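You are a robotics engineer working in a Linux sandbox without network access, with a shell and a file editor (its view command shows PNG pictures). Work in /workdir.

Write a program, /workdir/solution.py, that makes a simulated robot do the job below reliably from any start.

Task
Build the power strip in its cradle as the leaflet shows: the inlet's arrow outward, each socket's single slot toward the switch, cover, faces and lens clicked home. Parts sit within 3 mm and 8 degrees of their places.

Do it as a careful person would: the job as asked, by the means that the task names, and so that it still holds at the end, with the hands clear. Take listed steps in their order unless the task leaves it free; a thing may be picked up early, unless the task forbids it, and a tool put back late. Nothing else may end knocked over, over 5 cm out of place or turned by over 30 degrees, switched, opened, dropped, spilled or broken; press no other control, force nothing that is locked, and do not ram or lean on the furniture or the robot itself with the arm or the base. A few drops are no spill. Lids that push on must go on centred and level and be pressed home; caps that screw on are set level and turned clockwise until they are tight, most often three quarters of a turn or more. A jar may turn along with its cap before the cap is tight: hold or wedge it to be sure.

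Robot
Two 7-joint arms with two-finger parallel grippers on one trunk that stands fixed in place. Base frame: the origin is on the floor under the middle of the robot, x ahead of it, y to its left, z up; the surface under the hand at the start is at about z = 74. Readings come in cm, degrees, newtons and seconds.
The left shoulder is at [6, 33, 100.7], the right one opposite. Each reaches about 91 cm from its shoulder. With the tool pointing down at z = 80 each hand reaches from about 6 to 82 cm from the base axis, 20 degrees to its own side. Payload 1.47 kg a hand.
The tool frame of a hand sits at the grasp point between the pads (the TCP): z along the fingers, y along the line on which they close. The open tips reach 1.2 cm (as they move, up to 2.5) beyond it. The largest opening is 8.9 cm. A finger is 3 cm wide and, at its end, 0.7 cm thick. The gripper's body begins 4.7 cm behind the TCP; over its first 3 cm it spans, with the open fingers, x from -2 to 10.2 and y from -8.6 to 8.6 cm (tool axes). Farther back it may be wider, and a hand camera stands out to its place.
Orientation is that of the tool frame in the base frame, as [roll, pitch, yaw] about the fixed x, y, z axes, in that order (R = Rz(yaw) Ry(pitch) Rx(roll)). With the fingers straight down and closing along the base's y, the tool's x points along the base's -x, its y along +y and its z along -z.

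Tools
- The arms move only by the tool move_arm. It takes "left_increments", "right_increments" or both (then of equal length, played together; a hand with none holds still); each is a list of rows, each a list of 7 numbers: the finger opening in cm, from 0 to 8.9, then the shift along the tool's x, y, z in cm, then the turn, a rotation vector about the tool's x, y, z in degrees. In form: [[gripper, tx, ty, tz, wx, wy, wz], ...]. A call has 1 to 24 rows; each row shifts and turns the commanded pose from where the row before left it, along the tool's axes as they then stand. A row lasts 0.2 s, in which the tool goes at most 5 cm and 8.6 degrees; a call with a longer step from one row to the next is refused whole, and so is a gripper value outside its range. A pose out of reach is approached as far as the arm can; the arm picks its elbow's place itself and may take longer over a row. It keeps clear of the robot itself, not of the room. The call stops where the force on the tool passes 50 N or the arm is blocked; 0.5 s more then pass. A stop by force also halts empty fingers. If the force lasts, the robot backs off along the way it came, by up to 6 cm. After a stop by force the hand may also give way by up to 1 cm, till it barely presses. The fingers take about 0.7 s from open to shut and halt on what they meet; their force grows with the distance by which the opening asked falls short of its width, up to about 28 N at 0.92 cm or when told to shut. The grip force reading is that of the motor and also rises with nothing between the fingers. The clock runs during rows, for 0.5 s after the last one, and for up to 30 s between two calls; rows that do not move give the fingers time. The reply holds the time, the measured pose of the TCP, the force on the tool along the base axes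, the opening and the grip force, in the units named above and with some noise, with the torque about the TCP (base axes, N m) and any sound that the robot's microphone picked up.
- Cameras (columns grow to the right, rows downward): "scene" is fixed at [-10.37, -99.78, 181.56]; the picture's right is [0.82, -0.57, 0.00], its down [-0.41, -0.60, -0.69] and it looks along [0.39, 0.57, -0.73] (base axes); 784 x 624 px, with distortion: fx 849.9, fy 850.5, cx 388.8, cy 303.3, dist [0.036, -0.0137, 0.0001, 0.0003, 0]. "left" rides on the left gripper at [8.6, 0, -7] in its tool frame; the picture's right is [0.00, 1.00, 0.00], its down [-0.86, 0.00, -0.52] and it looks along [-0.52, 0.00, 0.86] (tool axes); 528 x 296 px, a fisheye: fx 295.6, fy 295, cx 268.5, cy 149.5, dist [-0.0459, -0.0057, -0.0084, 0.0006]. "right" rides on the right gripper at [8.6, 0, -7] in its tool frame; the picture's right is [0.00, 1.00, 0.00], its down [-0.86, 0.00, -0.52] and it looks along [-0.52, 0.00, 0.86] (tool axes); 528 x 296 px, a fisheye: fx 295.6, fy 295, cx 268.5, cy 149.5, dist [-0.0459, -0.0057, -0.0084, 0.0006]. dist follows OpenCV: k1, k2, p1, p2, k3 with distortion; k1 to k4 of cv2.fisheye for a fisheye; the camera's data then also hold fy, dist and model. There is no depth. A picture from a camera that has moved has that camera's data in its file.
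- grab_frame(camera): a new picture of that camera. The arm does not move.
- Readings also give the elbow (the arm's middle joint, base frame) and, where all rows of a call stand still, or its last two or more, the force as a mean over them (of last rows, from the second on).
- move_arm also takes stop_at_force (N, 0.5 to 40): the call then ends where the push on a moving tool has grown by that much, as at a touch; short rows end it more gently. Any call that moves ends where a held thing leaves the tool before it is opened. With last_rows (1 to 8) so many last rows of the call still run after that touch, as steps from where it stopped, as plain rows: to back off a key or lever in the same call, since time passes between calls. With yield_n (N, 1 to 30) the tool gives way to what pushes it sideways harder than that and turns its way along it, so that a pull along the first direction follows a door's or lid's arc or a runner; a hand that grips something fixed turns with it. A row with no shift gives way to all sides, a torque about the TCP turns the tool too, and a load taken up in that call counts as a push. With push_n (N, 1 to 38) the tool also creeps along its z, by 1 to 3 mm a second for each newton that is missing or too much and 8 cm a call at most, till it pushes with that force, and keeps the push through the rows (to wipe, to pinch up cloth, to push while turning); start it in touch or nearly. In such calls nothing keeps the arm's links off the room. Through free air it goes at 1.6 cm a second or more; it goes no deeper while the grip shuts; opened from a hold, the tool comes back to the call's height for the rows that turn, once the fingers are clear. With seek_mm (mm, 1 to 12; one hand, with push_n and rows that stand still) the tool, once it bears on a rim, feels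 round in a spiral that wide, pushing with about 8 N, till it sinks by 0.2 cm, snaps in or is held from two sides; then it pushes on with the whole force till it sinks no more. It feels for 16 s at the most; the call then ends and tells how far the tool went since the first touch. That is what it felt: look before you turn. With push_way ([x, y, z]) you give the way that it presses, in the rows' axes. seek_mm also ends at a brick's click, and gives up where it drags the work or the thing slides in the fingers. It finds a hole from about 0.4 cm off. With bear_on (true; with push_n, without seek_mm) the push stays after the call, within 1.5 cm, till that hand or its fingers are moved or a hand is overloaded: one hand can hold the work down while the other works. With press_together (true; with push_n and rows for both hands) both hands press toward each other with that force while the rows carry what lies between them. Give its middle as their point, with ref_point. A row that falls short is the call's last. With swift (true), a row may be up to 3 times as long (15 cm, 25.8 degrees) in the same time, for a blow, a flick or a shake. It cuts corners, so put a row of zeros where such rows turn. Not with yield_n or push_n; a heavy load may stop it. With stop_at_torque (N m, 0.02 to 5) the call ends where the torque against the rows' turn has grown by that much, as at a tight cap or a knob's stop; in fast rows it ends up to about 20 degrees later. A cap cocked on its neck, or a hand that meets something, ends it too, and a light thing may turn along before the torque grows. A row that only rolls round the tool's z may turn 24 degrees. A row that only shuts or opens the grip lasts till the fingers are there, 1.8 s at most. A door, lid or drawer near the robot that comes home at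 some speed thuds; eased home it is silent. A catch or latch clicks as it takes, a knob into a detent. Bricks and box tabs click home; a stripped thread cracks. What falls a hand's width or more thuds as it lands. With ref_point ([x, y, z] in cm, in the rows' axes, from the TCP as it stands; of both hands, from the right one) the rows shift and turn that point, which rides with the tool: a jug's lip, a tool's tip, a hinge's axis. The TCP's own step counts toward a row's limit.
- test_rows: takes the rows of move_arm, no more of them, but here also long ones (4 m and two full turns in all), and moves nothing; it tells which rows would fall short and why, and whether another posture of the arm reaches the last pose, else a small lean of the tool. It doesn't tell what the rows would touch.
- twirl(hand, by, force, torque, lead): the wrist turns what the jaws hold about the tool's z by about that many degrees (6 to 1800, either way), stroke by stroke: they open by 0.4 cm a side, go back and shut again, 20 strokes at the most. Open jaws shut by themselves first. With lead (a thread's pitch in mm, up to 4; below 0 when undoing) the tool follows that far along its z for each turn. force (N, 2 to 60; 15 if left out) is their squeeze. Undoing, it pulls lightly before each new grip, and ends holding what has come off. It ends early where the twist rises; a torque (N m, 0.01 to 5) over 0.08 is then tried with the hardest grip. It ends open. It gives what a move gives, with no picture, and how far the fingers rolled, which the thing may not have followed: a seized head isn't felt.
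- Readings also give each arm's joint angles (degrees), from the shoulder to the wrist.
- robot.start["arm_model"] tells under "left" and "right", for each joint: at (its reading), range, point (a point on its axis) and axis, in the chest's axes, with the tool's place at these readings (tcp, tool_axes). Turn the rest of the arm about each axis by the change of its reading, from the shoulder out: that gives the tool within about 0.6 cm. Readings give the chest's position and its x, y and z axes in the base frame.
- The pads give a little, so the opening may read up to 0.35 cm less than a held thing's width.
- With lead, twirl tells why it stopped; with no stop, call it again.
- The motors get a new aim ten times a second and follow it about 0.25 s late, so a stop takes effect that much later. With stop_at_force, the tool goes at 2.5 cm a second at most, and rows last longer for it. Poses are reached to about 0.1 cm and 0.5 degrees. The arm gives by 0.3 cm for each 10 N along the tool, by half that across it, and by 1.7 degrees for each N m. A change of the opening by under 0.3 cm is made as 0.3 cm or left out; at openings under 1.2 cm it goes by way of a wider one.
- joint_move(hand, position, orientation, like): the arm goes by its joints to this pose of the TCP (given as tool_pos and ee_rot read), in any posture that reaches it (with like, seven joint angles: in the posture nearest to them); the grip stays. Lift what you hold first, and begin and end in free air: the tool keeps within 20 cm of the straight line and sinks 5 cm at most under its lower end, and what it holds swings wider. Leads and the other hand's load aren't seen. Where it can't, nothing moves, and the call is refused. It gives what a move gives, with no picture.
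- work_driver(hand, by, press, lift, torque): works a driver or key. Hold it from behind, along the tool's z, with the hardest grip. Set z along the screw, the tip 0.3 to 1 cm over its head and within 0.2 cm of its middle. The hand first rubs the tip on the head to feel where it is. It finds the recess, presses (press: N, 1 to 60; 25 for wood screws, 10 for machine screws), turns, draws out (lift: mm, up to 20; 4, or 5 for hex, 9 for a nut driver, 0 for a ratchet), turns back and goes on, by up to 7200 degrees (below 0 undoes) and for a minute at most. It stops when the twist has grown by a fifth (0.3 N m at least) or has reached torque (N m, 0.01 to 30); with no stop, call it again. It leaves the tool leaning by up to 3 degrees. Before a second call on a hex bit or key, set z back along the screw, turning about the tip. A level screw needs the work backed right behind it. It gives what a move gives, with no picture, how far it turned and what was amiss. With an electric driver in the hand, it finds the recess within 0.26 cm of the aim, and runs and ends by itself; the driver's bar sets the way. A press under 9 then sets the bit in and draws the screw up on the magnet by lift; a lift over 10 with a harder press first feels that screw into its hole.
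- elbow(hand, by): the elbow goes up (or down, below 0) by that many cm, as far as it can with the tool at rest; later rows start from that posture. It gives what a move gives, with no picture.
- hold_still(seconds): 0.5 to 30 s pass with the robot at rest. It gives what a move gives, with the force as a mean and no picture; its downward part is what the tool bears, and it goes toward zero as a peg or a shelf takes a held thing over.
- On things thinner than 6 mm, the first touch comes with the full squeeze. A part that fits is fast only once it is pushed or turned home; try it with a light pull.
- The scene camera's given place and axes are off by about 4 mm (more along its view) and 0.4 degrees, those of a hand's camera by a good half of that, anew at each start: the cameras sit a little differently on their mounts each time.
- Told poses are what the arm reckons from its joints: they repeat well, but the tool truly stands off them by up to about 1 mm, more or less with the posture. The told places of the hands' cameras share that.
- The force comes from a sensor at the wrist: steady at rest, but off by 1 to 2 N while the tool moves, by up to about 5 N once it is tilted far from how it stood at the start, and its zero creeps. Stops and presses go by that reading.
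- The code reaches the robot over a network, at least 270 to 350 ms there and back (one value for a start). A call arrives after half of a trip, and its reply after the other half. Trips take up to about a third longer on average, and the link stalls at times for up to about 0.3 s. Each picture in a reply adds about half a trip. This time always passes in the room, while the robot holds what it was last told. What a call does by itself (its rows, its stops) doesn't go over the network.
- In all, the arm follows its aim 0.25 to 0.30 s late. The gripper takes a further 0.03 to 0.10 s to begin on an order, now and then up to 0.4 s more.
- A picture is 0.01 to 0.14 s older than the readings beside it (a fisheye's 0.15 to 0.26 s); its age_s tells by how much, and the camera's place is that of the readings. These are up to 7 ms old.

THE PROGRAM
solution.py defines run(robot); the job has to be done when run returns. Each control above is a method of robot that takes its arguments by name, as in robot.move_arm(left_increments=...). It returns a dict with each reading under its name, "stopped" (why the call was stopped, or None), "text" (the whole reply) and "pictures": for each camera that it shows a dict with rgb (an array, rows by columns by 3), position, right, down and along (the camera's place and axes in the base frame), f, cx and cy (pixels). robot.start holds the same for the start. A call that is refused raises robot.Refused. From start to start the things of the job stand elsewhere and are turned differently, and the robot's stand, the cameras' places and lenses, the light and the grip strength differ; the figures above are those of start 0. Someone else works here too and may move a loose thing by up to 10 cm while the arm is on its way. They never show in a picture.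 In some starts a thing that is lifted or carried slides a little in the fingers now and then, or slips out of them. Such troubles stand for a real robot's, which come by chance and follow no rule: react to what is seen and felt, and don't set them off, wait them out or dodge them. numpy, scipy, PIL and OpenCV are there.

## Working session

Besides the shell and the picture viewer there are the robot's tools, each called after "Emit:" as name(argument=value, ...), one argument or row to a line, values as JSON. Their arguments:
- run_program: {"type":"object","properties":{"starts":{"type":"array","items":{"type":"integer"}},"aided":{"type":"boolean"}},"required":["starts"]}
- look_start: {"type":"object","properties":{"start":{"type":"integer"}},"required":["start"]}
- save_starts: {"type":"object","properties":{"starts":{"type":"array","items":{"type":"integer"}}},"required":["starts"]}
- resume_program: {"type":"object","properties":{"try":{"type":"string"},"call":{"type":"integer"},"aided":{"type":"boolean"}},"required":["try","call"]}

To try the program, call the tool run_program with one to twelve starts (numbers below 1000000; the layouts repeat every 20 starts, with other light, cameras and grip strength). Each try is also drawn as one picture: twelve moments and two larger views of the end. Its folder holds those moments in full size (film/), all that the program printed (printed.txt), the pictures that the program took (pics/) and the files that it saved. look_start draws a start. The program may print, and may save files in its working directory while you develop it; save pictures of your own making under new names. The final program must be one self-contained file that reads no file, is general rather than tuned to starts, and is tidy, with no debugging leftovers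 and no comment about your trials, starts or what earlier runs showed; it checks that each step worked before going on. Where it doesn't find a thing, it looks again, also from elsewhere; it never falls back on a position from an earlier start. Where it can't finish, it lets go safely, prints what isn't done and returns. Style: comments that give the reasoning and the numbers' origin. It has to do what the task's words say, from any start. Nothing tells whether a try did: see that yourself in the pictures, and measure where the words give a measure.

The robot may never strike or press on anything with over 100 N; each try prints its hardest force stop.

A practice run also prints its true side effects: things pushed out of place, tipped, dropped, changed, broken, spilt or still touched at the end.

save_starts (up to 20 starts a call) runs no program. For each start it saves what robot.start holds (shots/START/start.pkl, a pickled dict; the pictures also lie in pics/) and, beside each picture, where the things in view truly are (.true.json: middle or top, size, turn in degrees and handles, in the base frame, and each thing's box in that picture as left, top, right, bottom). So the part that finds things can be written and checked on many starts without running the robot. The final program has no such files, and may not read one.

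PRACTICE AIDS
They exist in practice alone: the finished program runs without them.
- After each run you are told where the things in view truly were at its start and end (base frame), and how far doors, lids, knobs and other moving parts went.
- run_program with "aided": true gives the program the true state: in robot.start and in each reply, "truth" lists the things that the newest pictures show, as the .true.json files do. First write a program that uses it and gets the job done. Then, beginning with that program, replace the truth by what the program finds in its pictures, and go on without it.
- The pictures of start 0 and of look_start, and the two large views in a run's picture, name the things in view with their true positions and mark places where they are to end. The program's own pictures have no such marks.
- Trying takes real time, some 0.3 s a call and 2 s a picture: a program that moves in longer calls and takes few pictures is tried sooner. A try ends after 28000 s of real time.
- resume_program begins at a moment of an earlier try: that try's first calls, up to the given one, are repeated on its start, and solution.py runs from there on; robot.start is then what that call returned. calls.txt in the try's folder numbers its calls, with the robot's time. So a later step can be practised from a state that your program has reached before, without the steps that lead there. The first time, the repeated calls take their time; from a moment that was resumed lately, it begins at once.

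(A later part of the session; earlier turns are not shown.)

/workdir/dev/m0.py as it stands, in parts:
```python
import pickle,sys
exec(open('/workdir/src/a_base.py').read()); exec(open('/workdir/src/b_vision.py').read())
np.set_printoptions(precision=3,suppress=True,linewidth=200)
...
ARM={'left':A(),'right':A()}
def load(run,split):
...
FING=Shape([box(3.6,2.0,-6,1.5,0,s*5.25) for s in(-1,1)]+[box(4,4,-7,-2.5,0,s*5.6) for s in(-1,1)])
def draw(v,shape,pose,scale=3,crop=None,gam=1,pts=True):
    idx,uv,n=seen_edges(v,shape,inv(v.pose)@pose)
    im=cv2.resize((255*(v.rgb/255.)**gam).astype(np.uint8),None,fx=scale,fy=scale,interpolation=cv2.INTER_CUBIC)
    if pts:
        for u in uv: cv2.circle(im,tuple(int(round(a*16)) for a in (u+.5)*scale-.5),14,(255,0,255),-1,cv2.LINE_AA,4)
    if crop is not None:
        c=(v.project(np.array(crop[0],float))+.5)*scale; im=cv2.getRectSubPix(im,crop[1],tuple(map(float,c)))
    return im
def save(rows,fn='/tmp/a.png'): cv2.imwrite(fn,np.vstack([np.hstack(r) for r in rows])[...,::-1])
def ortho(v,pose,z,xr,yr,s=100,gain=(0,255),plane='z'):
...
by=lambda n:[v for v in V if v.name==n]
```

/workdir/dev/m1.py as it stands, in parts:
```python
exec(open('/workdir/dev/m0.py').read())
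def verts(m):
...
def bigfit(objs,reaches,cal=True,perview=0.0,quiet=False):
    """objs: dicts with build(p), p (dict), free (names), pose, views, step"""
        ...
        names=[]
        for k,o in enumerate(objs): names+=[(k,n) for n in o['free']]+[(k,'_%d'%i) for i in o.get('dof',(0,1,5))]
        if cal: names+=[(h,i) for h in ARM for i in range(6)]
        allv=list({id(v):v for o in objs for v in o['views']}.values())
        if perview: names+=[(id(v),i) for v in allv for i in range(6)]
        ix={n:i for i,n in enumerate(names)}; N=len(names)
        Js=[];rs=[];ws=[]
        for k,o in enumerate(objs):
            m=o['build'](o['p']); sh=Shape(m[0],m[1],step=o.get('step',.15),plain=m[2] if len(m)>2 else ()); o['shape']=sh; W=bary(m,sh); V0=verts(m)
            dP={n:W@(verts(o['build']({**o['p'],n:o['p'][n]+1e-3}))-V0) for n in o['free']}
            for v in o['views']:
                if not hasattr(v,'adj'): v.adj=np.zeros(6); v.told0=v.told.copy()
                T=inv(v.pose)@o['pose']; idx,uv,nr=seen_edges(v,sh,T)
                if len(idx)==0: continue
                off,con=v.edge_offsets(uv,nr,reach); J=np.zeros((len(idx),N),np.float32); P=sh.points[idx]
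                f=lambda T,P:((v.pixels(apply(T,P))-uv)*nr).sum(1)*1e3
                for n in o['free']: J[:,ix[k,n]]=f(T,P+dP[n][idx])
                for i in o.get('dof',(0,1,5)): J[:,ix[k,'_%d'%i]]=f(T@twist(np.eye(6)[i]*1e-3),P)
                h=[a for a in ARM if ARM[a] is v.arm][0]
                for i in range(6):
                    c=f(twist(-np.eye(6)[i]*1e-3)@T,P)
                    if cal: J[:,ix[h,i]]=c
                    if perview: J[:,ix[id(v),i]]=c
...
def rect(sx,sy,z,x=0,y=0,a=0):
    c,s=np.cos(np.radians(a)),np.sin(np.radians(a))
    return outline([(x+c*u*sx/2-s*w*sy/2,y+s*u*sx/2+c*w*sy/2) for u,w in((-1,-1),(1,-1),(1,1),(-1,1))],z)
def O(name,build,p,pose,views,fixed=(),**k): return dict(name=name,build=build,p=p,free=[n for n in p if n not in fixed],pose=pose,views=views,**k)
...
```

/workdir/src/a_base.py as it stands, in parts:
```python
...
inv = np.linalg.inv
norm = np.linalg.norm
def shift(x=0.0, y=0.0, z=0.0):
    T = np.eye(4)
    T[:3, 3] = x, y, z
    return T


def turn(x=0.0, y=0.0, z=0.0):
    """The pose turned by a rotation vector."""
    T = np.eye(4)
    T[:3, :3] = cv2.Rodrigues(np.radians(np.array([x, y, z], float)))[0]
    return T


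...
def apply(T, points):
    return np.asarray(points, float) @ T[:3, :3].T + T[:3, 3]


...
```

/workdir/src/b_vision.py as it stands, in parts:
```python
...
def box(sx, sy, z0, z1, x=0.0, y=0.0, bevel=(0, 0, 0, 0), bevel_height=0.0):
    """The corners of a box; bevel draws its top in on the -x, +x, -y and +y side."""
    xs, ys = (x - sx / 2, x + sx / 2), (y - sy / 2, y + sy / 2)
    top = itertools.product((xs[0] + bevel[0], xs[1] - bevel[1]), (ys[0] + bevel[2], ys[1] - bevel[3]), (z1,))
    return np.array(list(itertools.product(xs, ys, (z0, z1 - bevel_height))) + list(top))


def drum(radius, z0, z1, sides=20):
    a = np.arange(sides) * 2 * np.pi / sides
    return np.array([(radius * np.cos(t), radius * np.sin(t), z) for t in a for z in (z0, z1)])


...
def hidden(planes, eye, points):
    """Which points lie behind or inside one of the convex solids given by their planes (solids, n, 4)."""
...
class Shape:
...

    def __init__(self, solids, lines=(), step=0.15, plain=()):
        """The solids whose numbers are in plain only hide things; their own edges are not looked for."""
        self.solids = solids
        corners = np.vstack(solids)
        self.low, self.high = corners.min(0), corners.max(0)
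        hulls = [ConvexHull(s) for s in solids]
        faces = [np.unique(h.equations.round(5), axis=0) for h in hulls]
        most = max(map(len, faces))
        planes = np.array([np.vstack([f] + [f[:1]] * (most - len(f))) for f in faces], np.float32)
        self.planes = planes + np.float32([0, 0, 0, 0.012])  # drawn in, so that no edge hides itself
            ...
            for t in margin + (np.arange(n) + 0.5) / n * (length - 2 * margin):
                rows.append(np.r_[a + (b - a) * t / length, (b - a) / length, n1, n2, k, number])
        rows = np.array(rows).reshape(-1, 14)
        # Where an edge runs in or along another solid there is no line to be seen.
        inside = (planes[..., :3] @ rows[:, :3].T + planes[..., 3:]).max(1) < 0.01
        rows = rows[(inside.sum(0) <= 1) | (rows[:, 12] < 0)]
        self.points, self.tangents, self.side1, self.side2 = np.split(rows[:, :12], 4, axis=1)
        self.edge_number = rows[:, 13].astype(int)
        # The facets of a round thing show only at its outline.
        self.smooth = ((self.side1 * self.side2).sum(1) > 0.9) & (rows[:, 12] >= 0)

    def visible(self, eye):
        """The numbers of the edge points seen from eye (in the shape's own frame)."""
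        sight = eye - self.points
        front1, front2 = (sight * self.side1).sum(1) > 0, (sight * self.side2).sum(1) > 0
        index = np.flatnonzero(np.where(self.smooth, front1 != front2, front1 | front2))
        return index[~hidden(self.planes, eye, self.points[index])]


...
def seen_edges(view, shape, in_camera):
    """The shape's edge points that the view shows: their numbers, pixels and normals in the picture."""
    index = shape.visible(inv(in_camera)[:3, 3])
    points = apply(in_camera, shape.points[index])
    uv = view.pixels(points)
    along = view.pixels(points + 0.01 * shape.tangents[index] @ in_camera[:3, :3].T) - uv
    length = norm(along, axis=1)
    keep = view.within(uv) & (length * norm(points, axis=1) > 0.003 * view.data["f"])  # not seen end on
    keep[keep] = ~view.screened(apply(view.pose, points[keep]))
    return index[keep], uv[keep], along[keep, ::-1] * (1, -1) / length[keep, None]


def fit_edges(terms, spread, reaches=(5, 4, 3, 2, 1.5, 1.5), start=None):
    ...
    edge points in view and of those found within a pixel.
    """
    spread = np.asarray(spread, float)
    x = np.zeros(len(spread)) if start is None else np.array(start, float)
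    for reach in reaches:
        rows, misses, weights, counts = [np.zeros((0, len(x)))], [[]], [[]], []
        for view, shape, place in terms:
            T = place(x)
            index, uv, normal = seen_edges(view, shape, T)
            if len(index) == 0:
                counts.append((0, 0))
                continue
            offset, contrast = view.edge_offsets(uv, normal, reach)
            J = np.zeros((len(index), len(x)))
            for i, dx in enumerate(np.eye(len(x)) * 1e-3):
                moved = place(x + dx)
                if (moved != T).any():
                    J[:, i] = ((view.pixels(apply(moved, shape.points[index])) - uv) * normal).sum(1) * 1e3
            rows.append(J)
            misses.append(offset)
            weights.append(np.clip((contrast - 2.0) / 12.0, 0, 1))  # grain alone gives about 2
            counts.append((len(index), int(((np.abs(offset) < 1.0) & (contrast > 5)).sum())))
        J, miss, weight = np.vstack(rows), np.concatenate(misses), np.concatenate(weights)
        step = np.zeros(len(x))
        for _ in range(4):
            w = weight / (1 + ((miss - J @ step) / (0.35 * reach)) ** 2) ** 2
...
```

View /tmp/a.png

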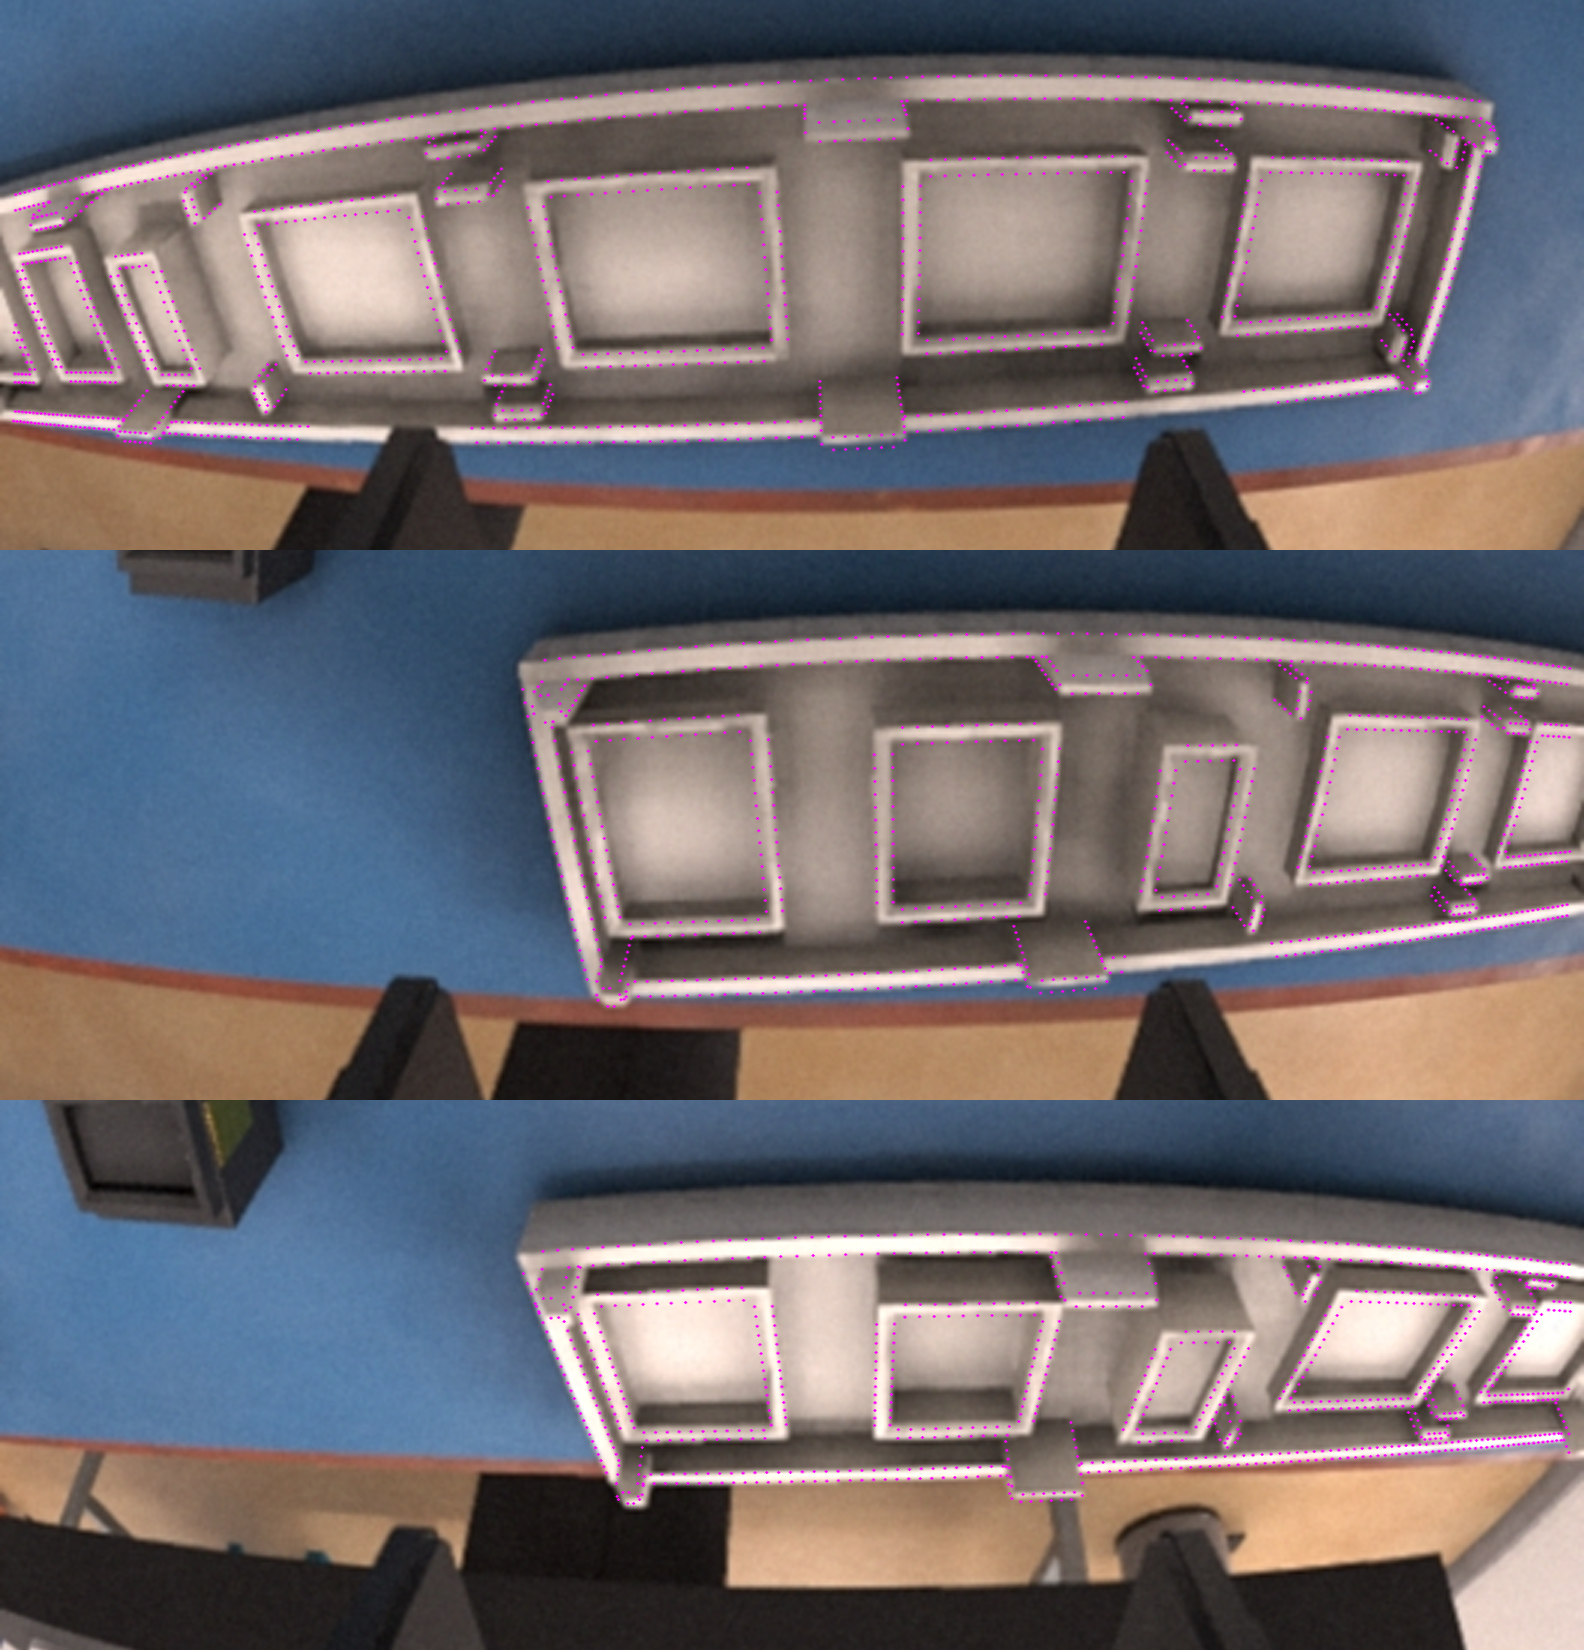

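```bash
cd /workdir; cat > /tmp/t.py <<'EOF'
exec(open('/workdir/dev/m1.py').read())
lens,F=pickle.load(open('/workdir/dev/fit1.pkl','rb'))
for h in ARM: ARM[h].lens=lens[h].copy()
R=lambda n:[v for v in by(n) if v.arm is ARM['right']]
Lf=lambda n:[v for v in by(n) if v.arm is ARM['left']]
pb=shift(42.5,17.1,74)@turn(z=23); ps=shift(52.7,10,74)@turn(z=-101); pr=shift(67.9,30,74)@turn(z=147); pl=shift(65.5,-35.5,74)
b=Lf('block'); s=Lf('switch')
k=88
r1=[ortho(b[0],pb,2.1,(-2.2,2.2),(-2.2,2.2),k,(10,110)),ortho(b[1],pb,-1.3,(-2.2,2.2),(-.7,3.7),k,(0,110),'y'),ortho(b[4],pb,1.5,(-2.2,2.2),(-.7,3.7),k,(0,110),'x'),ortho(b[4],pb,2.1,(-2.2,2.2),(-2.2,2.2),k,(0,110))]
r2=[ortho(s[0],ps,4.4,(-2.2,2.2),(-2.2,2.2),k,(0,200)),ortho(s[1],ps,-1.3,(-2.2,2.2),(1.3,5.7),k,(0,130),'y'),ortho(s[4],ps,-1,(-2.2,2.2),(1.3,5.7),k,(0,130),'x'),ortho(Lf('res')[3],pr,.5,(-2.2,2.2),(-2.2,2.2),k,(0,230))]
l=R('lens')
r3=[draw(v,FING,v.tool,5,([65.5,-35.5,75],(r1[0].shape[1],r1[0].shape[0])),.7,False) for v in (l[0],l[1],l[4],l[5])]
W=np.hstack(r1).shape[1]
c=Lf('cover')[0]
r4=[cv2.resize(draw(c,FING,c.tool,3,None,1,False)[150:650],(W,500))]
save([r1,r2,r3,r4])
EOF
python3 /tmp/t.py
```

```text
(no output)
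```

View /tmp/a.png

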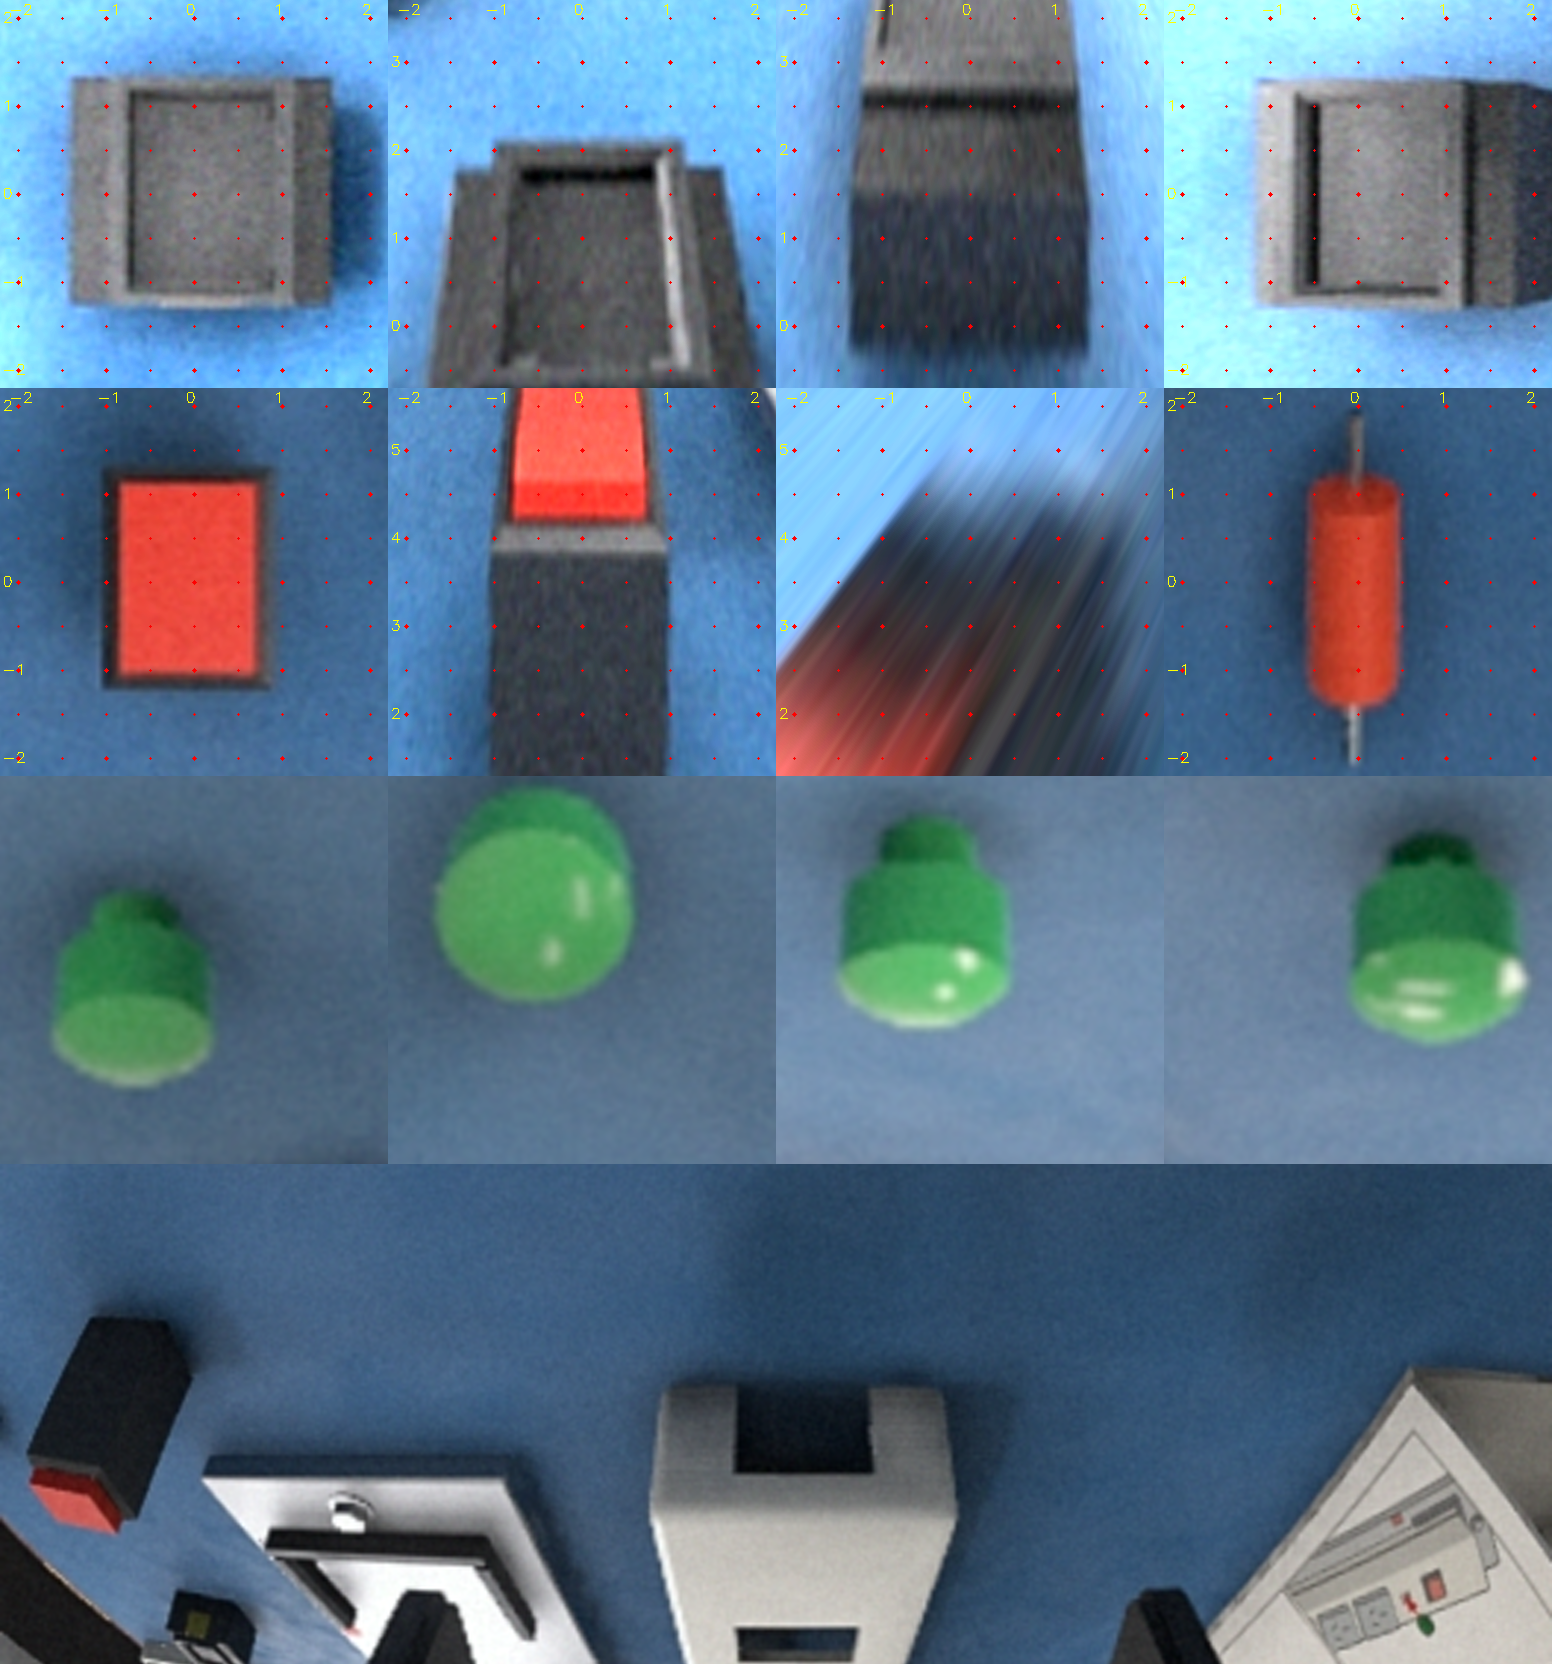

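```bash
cd /workdir; python3 - <<'EOF'
s=open('/workdir/src/b_vision.py').read()
s=s.replace('''step=0.15, plain=()):
        """The solids whose numbers are in plain only hide things; their own edges are not looked for."""''','''step=0.15, plain=(), rounding=0.0):
        """Solids numbered in plain only hide things; rounding is the radius of the first solid's edges."""''')
s=s.replace('''        # The facets of a round''','''        self.rounding = rounding * (rows[:, 12:13] == 0)
        # The facets of a round''')
s=s.replace('''        """The numbers of the edge points seen from eye (in the shape's own frame)."""''','''        """The edge points seen from eye (in the shape's own frame): their numbers and where they show."""''')
s=s.replace('''        return index[~hidden(self.planes, eye, self.points[index])]
''','''        index = index[~hidden(self.planes, eye, self.points[index])]
        # A rounded edge shows where the sight line grazes it, or else half way round.
        corner = (self.side1 + self.side2)[index]
        graze = np.cross(self.tangents[index], sight[index])
        graze *= np.sign((graze * corner).sum(1, keepdims=True))
        out = np.where((front1 != front2)[index, None], graze, corner)
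        out /= norm(out, axis=1, keepdims=True) + 1e-9
        return index, self.points[index] + self.rounding[index] * (out - corner)
''')
s=s.replace('''their numbers, pixels and normals in the picture."""
    index = shape.visible(inv(in_camera)[:3, 3])
    points = apply(in_camera, shape.points[index])
''','''numbers, places, pixels and normals in the picture."""
    index, local = shape.visible(inv(in_camera)[:3, 3])
    points = apply(in_camera, local)
''')
s=s.replace("return index[keep], uv[keep], along","return index[keep], local[keep], uv[keep], along")
s=s.replace("index, uv, normal = seen_edges(view, shape, T)","index, local, uv, normal = seen_edges(view, shape, T)").replace("apply(moved, shape.points[index])","apply(moved, local)")
open('/workdir/src/b_vision.py','w').write(s)
s=open('/workdir/dev/m0.py').read().replace("idx,uv,n=seen","idx,_,uv,n=seen"); open('/workdir/dev/m0.py','w').write(s)
s=open('/workdir/dev/m1.py').read().replace("idx,uv,nr=seen","idx,P,uv,nr=seen").replace("; P=sh.points[idx]","").replace("plain=m[2] if len(m)>2 else ())","plain=m[2] if len(m)>2 else (),rounding=o.get('rounding',0))")
open('/workdir/dev/m1.py','w').write(s)
EOF
cat > dev/m2.py <<'EOF'
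exec(open('/workdir/dev/m1.py').read())
R=lambda n:[v for v in by(n) if v.arm is ARM['right']]
Lf=lambda n:[v for v in by(n) if v.arm is ARM['left']]
def frame(sx,sy,t,z0,z1,x=0,y=0):
    return [box(t,sy+2*t,z0,z1,x+s*(sx+t)/2,y) for s in(-1,1)]+[box(sx+2*t,t,z0,z1,x,y+s*(sy+t)/2) for s in(-1,1)]
def b_shell(p):
    so=[box(p['sx']-.1,p['sy']-.1,0.05,p['zf'])]+frame(p['sx']-2*p['tw'],p['sy']-2*p['tw'],p['tw'],0,p['zr'])
    so+=frame(p['ix'],p['iy'],p['t'],.1,p['iz'],p['xi'])+frame(p['wx'],p['wy'],p['t'],.1,p['wz'],p['xw'])+frame(p['rx'],p['ry'],p['t'],.1,p['rz'],p['xr'])
    for k in range(4): so+=frame(p['bx'],p['by'],p['t'],.1,p['bz'],p['x0']+k*p['pitch'])
    for s in(-1,1):
        for x in ('t1','t2'): so.append(box(p['tl'],p['tt'],.2,p['tz'],p[x],s*p['ty']))
        for x in ('c1','c2'):
            for y in('cy1','cy2'): so.append(box(p['cl'],p['ct'],.2,p['cz'],p[x],s*p[y]))
        for x in ('e1','e2'): so.append(box(p['et'],p['el'],.2,p['ez'],p[x],s*p['ey']))
        for x in(-1,1): so.append(box(p['ps'],p['ps'],.2,p['pz'],x*p['px'],s*p['py']))
    return so,[]
def b_face(p): return [box(p['sx'],p['sy'],p['z0'],p['z1']),box(p['ax'],p['ay'],0,p['z0'])],rect(p['l'],p['w'],p['zs'],p['x1'])+rect(p['l'],p['w'],p['zs'],p['x2'],p['y2'],p['a'])+rect(p['l'],p['w'],p['zs'],p['x2'],-p['y2'],-p['a'])
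def b_cover(p): return [box(p['sx'],p['sy'],0,p['z1'])],sum([rect(p['hx'],p['hy'],p['zh'],p['x0']+k*p['pitch']) for k in range(4)],[])+rect(p['lx'],p['lx'],p['zh'],p['xl'])+rect(p['wx'],p['wy'],p['zh'],p['xw'])
def b_cradle(p):
    so=[box(p['sx'],p['sy'],0,p['z1'])]
    for s in(-1,1):
        so.append(box(p['gx1']-p['gx0'],2*p['gy1'],p['z1'],p['gz'],s*(p['gx0']+p['gx1'])/2,0,((p['bv'],0,0,0) if s>0 else (0,p['bv'],0,0)),p['bh']))
        for u in(-1,1): so.append(box(p['gx0']+.2-p['gxa'],p['gy1']-p['gy0'],p['z1'],p['gz'],s*(p['gx0']+.2+p['gxa'])/2,u*(p['gy0']+p['gy1'])/2,((0,0,p['bv'],0) if u>0 else (0,0,0,p['bv'])),p['bh']))
    return so,rect(p['mx'],p['my'],p['zm'],p['x'],p['y'])
def b_block(p): return [box(p['sx'],p['sy'],0,p['z0'])]+frame(p['ix'],p['iy'],p['t'],p['z0'],p['z1']),[]
def b_switch(p): return [box(p['sx'],p['sy'],0,p['z0'],0,0,(p['bv'],)*4,p['bh']),box(p['rx'],p['ry'],p['z0'],p['z1'])],[]
def b_res(p): return [drum(p['r'],-p['l']/2,p['l']/2)[:,[0,2,1]]+[0,0,p['z']]],[]
def b_lens(p): return [drum(p['r'],p['z0'],p['z1']),drum(p['rs'],0,p['z0'])],[]
def b_rails(p):
    so=[box(p['l'],p['t'],p['z0'],p['z1'],0,s*p['y']) for s in(-1,1)]+[box(p['bx'],p['by'],0,p['z0'])]+[box(p['cx'],p['cy'],p['z0'],p['cz'],s*p['x']) for s in(-1,1)]
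    return so,[]
EOF
cat > /tmp/t.py <<'EOF'
exec(open('/workdir/dev/m2.py').read())
lens,F=pickle.load(open('/workdir/dev/fit1.pkl','rb')); sp,spose=pickle.load(open('/workdir/dev/fit2.pkl','rb'))
for h in ARM: ARM[h].lens=lens[h].copy()
ARM['left'].lens=np.array([-0.025,0.41,-0.173,-0.087,0.284,0.052])
shell=O('shell',b_shell,sp,spose,R('shell'),step=.25,fixed=['zf'])
face=O('face',b_face,{**F['face'][0],'zs':1.5,'ax':3.5,'ay':3.1},F['face'][1],R('face'),rounding=.1)
cover=O('cover',b_cover,{**F['cover'][0],'xl':-6.85,'zh':3.05},F['cover'][1],by('cover'),step=.3,rounding=.25)
cradle=O('cradle',b_cradle,{**F['plate'][0],'zm':.75,'gx0':16.05,'gx1':16.7,'gy0':2.85,'gy1':3.5,'gz':1.4,'gxa':11.4,'bv':.25,'bh':.25},F['plate'][1],R('cradle'),step=.25,rounding=.06)
inlet=O('inlet',b_inlet,F['inlet'][0],F['inlet'][1],Lf('inlet'))
shut=O('shutter',b_box,dict(sx=1.4,sy=2.,z1=1.2),F['shutter'][1],Lf('shutter'),rounding=.08)
block=O('block',b_block,dict(sx=3.,sy=2.6,z0=1.7,ix=1.6,iy=2.2,t=.2,z1=2.1),shift(42.5,17.1,74)@turn(z=23),Lf('block'))
switch=O('switch',b_switch,dict(sx=2.,sy=2.6,z0=4.,bv=.15,bh=.2,rx=1.6,ry=2.2,z1=4.4),shift(52.7,10,74)@turn(z=-101),Lf('switch'))
res=O('res',b_res,dict(r=.5,l=2.2,z=.5),shift(67.9,30,74)@turn(z=147),Lf('res'))
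c=R('lens')
lensO=O('lens',b_lens,dict(r=.7,z0=.8,z1=1.7,rs=.38),shift(65.6,-36.05,74),c,dof=(0,1))
rails=O('rails',b_rails,dict(l=20.,t=.4,z0=.4,z1=2.1,y=1.9,bx=10.2,by=5.6,cx=1.2,cy=5.6,cz=1.,x=4.5),shift(58.15,-51.9,74)@turn(z=-7),R('rail'),step=.25)
objs=[shell,face,cover,cradle,inlet,shut,block,switch,res,lensO,rails]
fr=[o['free'] for o in objs]
for o in objs:o['free']=[]
bigfit([lensO],(12,10,8,6,4),cal=False,quiet=True)
bigfit(objs,(5,4,4,3,3),quiet=True)
for o,f in zip(objs,fr):o['free']=f
inlet['free'].remove('z1'); switch['free'].remove('z1')
bigfit(objs,(4,4,3,3,2,2),quiet=True)
bigfit(objs,(2,2,2,1.5,1.5),perview=.03)
pickle.dump(({h:ARM[h].lens for h in ARM},{o['name']:(o['p'],o['pose']) for o in objs}),open('/workdir/dev/fit3.pkl','wb'))
def cr(o,ids,z,g=1,s=3.5): return [draw(o['views'][i],o['shape'],o['pose'],s,(o['pose'][:3,3]+[0,0,z],(396,330)),g) for i in ids]
save([cr(block,(3,4,5,6),1,.6),cr(switch,(3,4),2.5,.7,2.6)+cr(res,(3,6),.5),cr(lensO,(1,4),1)+cr(shut,(3,6),.5),[draw(v,cradle['shape'],cradle['pose'],1.5,None,.7) for v in R('cradle')[4:9:4]],[draw(v,rails['shape'],rails['pose'],1.5) for v in R('rail')[1:3]]])
EOF
python3 /tmp/t.py
```

```text
med res 0.19810650355366474 {'left': array([ 0.03 ,  0.437, -0.135,  0.157,  0.063,  0.251]), 'right': array([ 0.119,  0.201,  0.297, -0.142,  0.231, -0.186])}
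shell [ 40.358 -25.481  74.   ] -86.83 {'sx': 32.039, 'sy': 5.624, 'tw': 0.314, 'zr': 1.004, 't': 0.243, 'ix': 2.225, 'iy': 3.042, 'iz': 0.808, 'xi': -14.203, 'wx': 2.029, 'wy': 2.631, 'wz': 1.005, 'xw': -10.203, 'rx': 1.031, 'ry': 2.234, 'rz': 1.363, 'xr': -6.797, 'bx': 3.029, 'by': 2.631, 'bz': 0.703, 'x0': -2.6, 'pitch': 5.203, 't1': -8.601, 't2': 5.403, 'tl': 1.217, 'tt': 0.239, 'tz': 1.67, 'ty': 2.376, 'c1': 0.002, 'c2': 10.408, 'cy1': 1.555, 'cy2': 2.248, 'cl': 0.82, 'ct': 0.193, 'cz': 0.99, 'e1': -5.148, 'e2': 15.372, 'et': 0.21, 'el': 0.56, 'ez': 1.012, 'ey': 1.899, 'ps': 0.347, 'pz': 1.69, 'px': 15.434, 'py': 2.338}
face [ 55.118 -37.934  74.   ] 0.64 {'sx': 4.391, 'sy': 4.195, 'z0': 0.717, 'z1': 1.433, 'ax': 3.371, 'ay': 3.257, 'l': 0.884, 'w': 0.26, 'x1': -0.792, 'x2': 0.499, 'y2': 0.748, 'a': -29.951, 'zs': 1.495}
cover [67.728 -8.041 74.   ] -91.04 {'sx': 32.009, 'sy': 5.613, 'z1': 3.019, 'hx': 3.631, 'hy': 3.211, 'x0': -2.609, 'pitch': 5.204, 'lx': 0.923, 'xl': -6.807, 'wx': 2.192, 'wy': 2.777, 'xw': -10.205, 'zh': 3.039}
cradle [ 56.819 -13.42   74.   ] -90.09 {'sx': 38.016, 'sy': 9.196, 'z1': 0.699, 'mx': 1.173, 'my': 0.774, 'x': -10.004, 'y': -4.007, 'zm': 0.747, 'gx0': 16.048, 'gx1': 16.657, 'gy0': 2.846, 'gy1': 3.397, 'gz': 1.431, 'gxa': 11.512, 'bv': 0.203, 'bh': 0.201}
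inlet [61.412 33.955 74.   ] 77.7 {'sx': 2.211, 'sy': 3.024, 't': -0.797, 'b': 0.657, 'w': 0.679}
shutter [48.487 39.648 74.   ] -104.89 {'sx': 1.443, 'sy': 2.051, 'z1': 1.042}
block [42.574 17.139 74.   ] 22.57 {'sx': 3.016, 'sy': 2.616, 'z0': 1.708, 'ix': 1.698, 'iy': 2.187, 't': 0.198, 'z1': 2.038}
switch [52.775 10.019 74.   ] -101.3 {'sx': 2.01, 'sy': 2.617, 'z0': 4.033, 'bv': 0.219, 'bh': 0.205, 'rx': 1.514, 'ry': 2.13}
res [67.987 30.055 74.   ] 146.44 {'r': 0.501, 'l': 2.021, 'z': 0.48}
lens [ 65.862 -36.211  74.   ] -0.0 {'r': 0.756, 'z0': 0.64, 'z1': 1.436, 'rs': 0.413}
rails [ 58.178 -51.898  74.   ] -6.8 {'l': 19.905, 't': 0.427, 'z0': 0.487, 'z1': 2.087, 'y': 1.892, 'bx': 9.979, 'by': 5.544, 'cx': 1.189, 'cy': 5.591, 'cz': 1.083, 'x': 4.386}
view adj sd [0.019 0.022 0.021 0.013 0.017 0.02 ]
```

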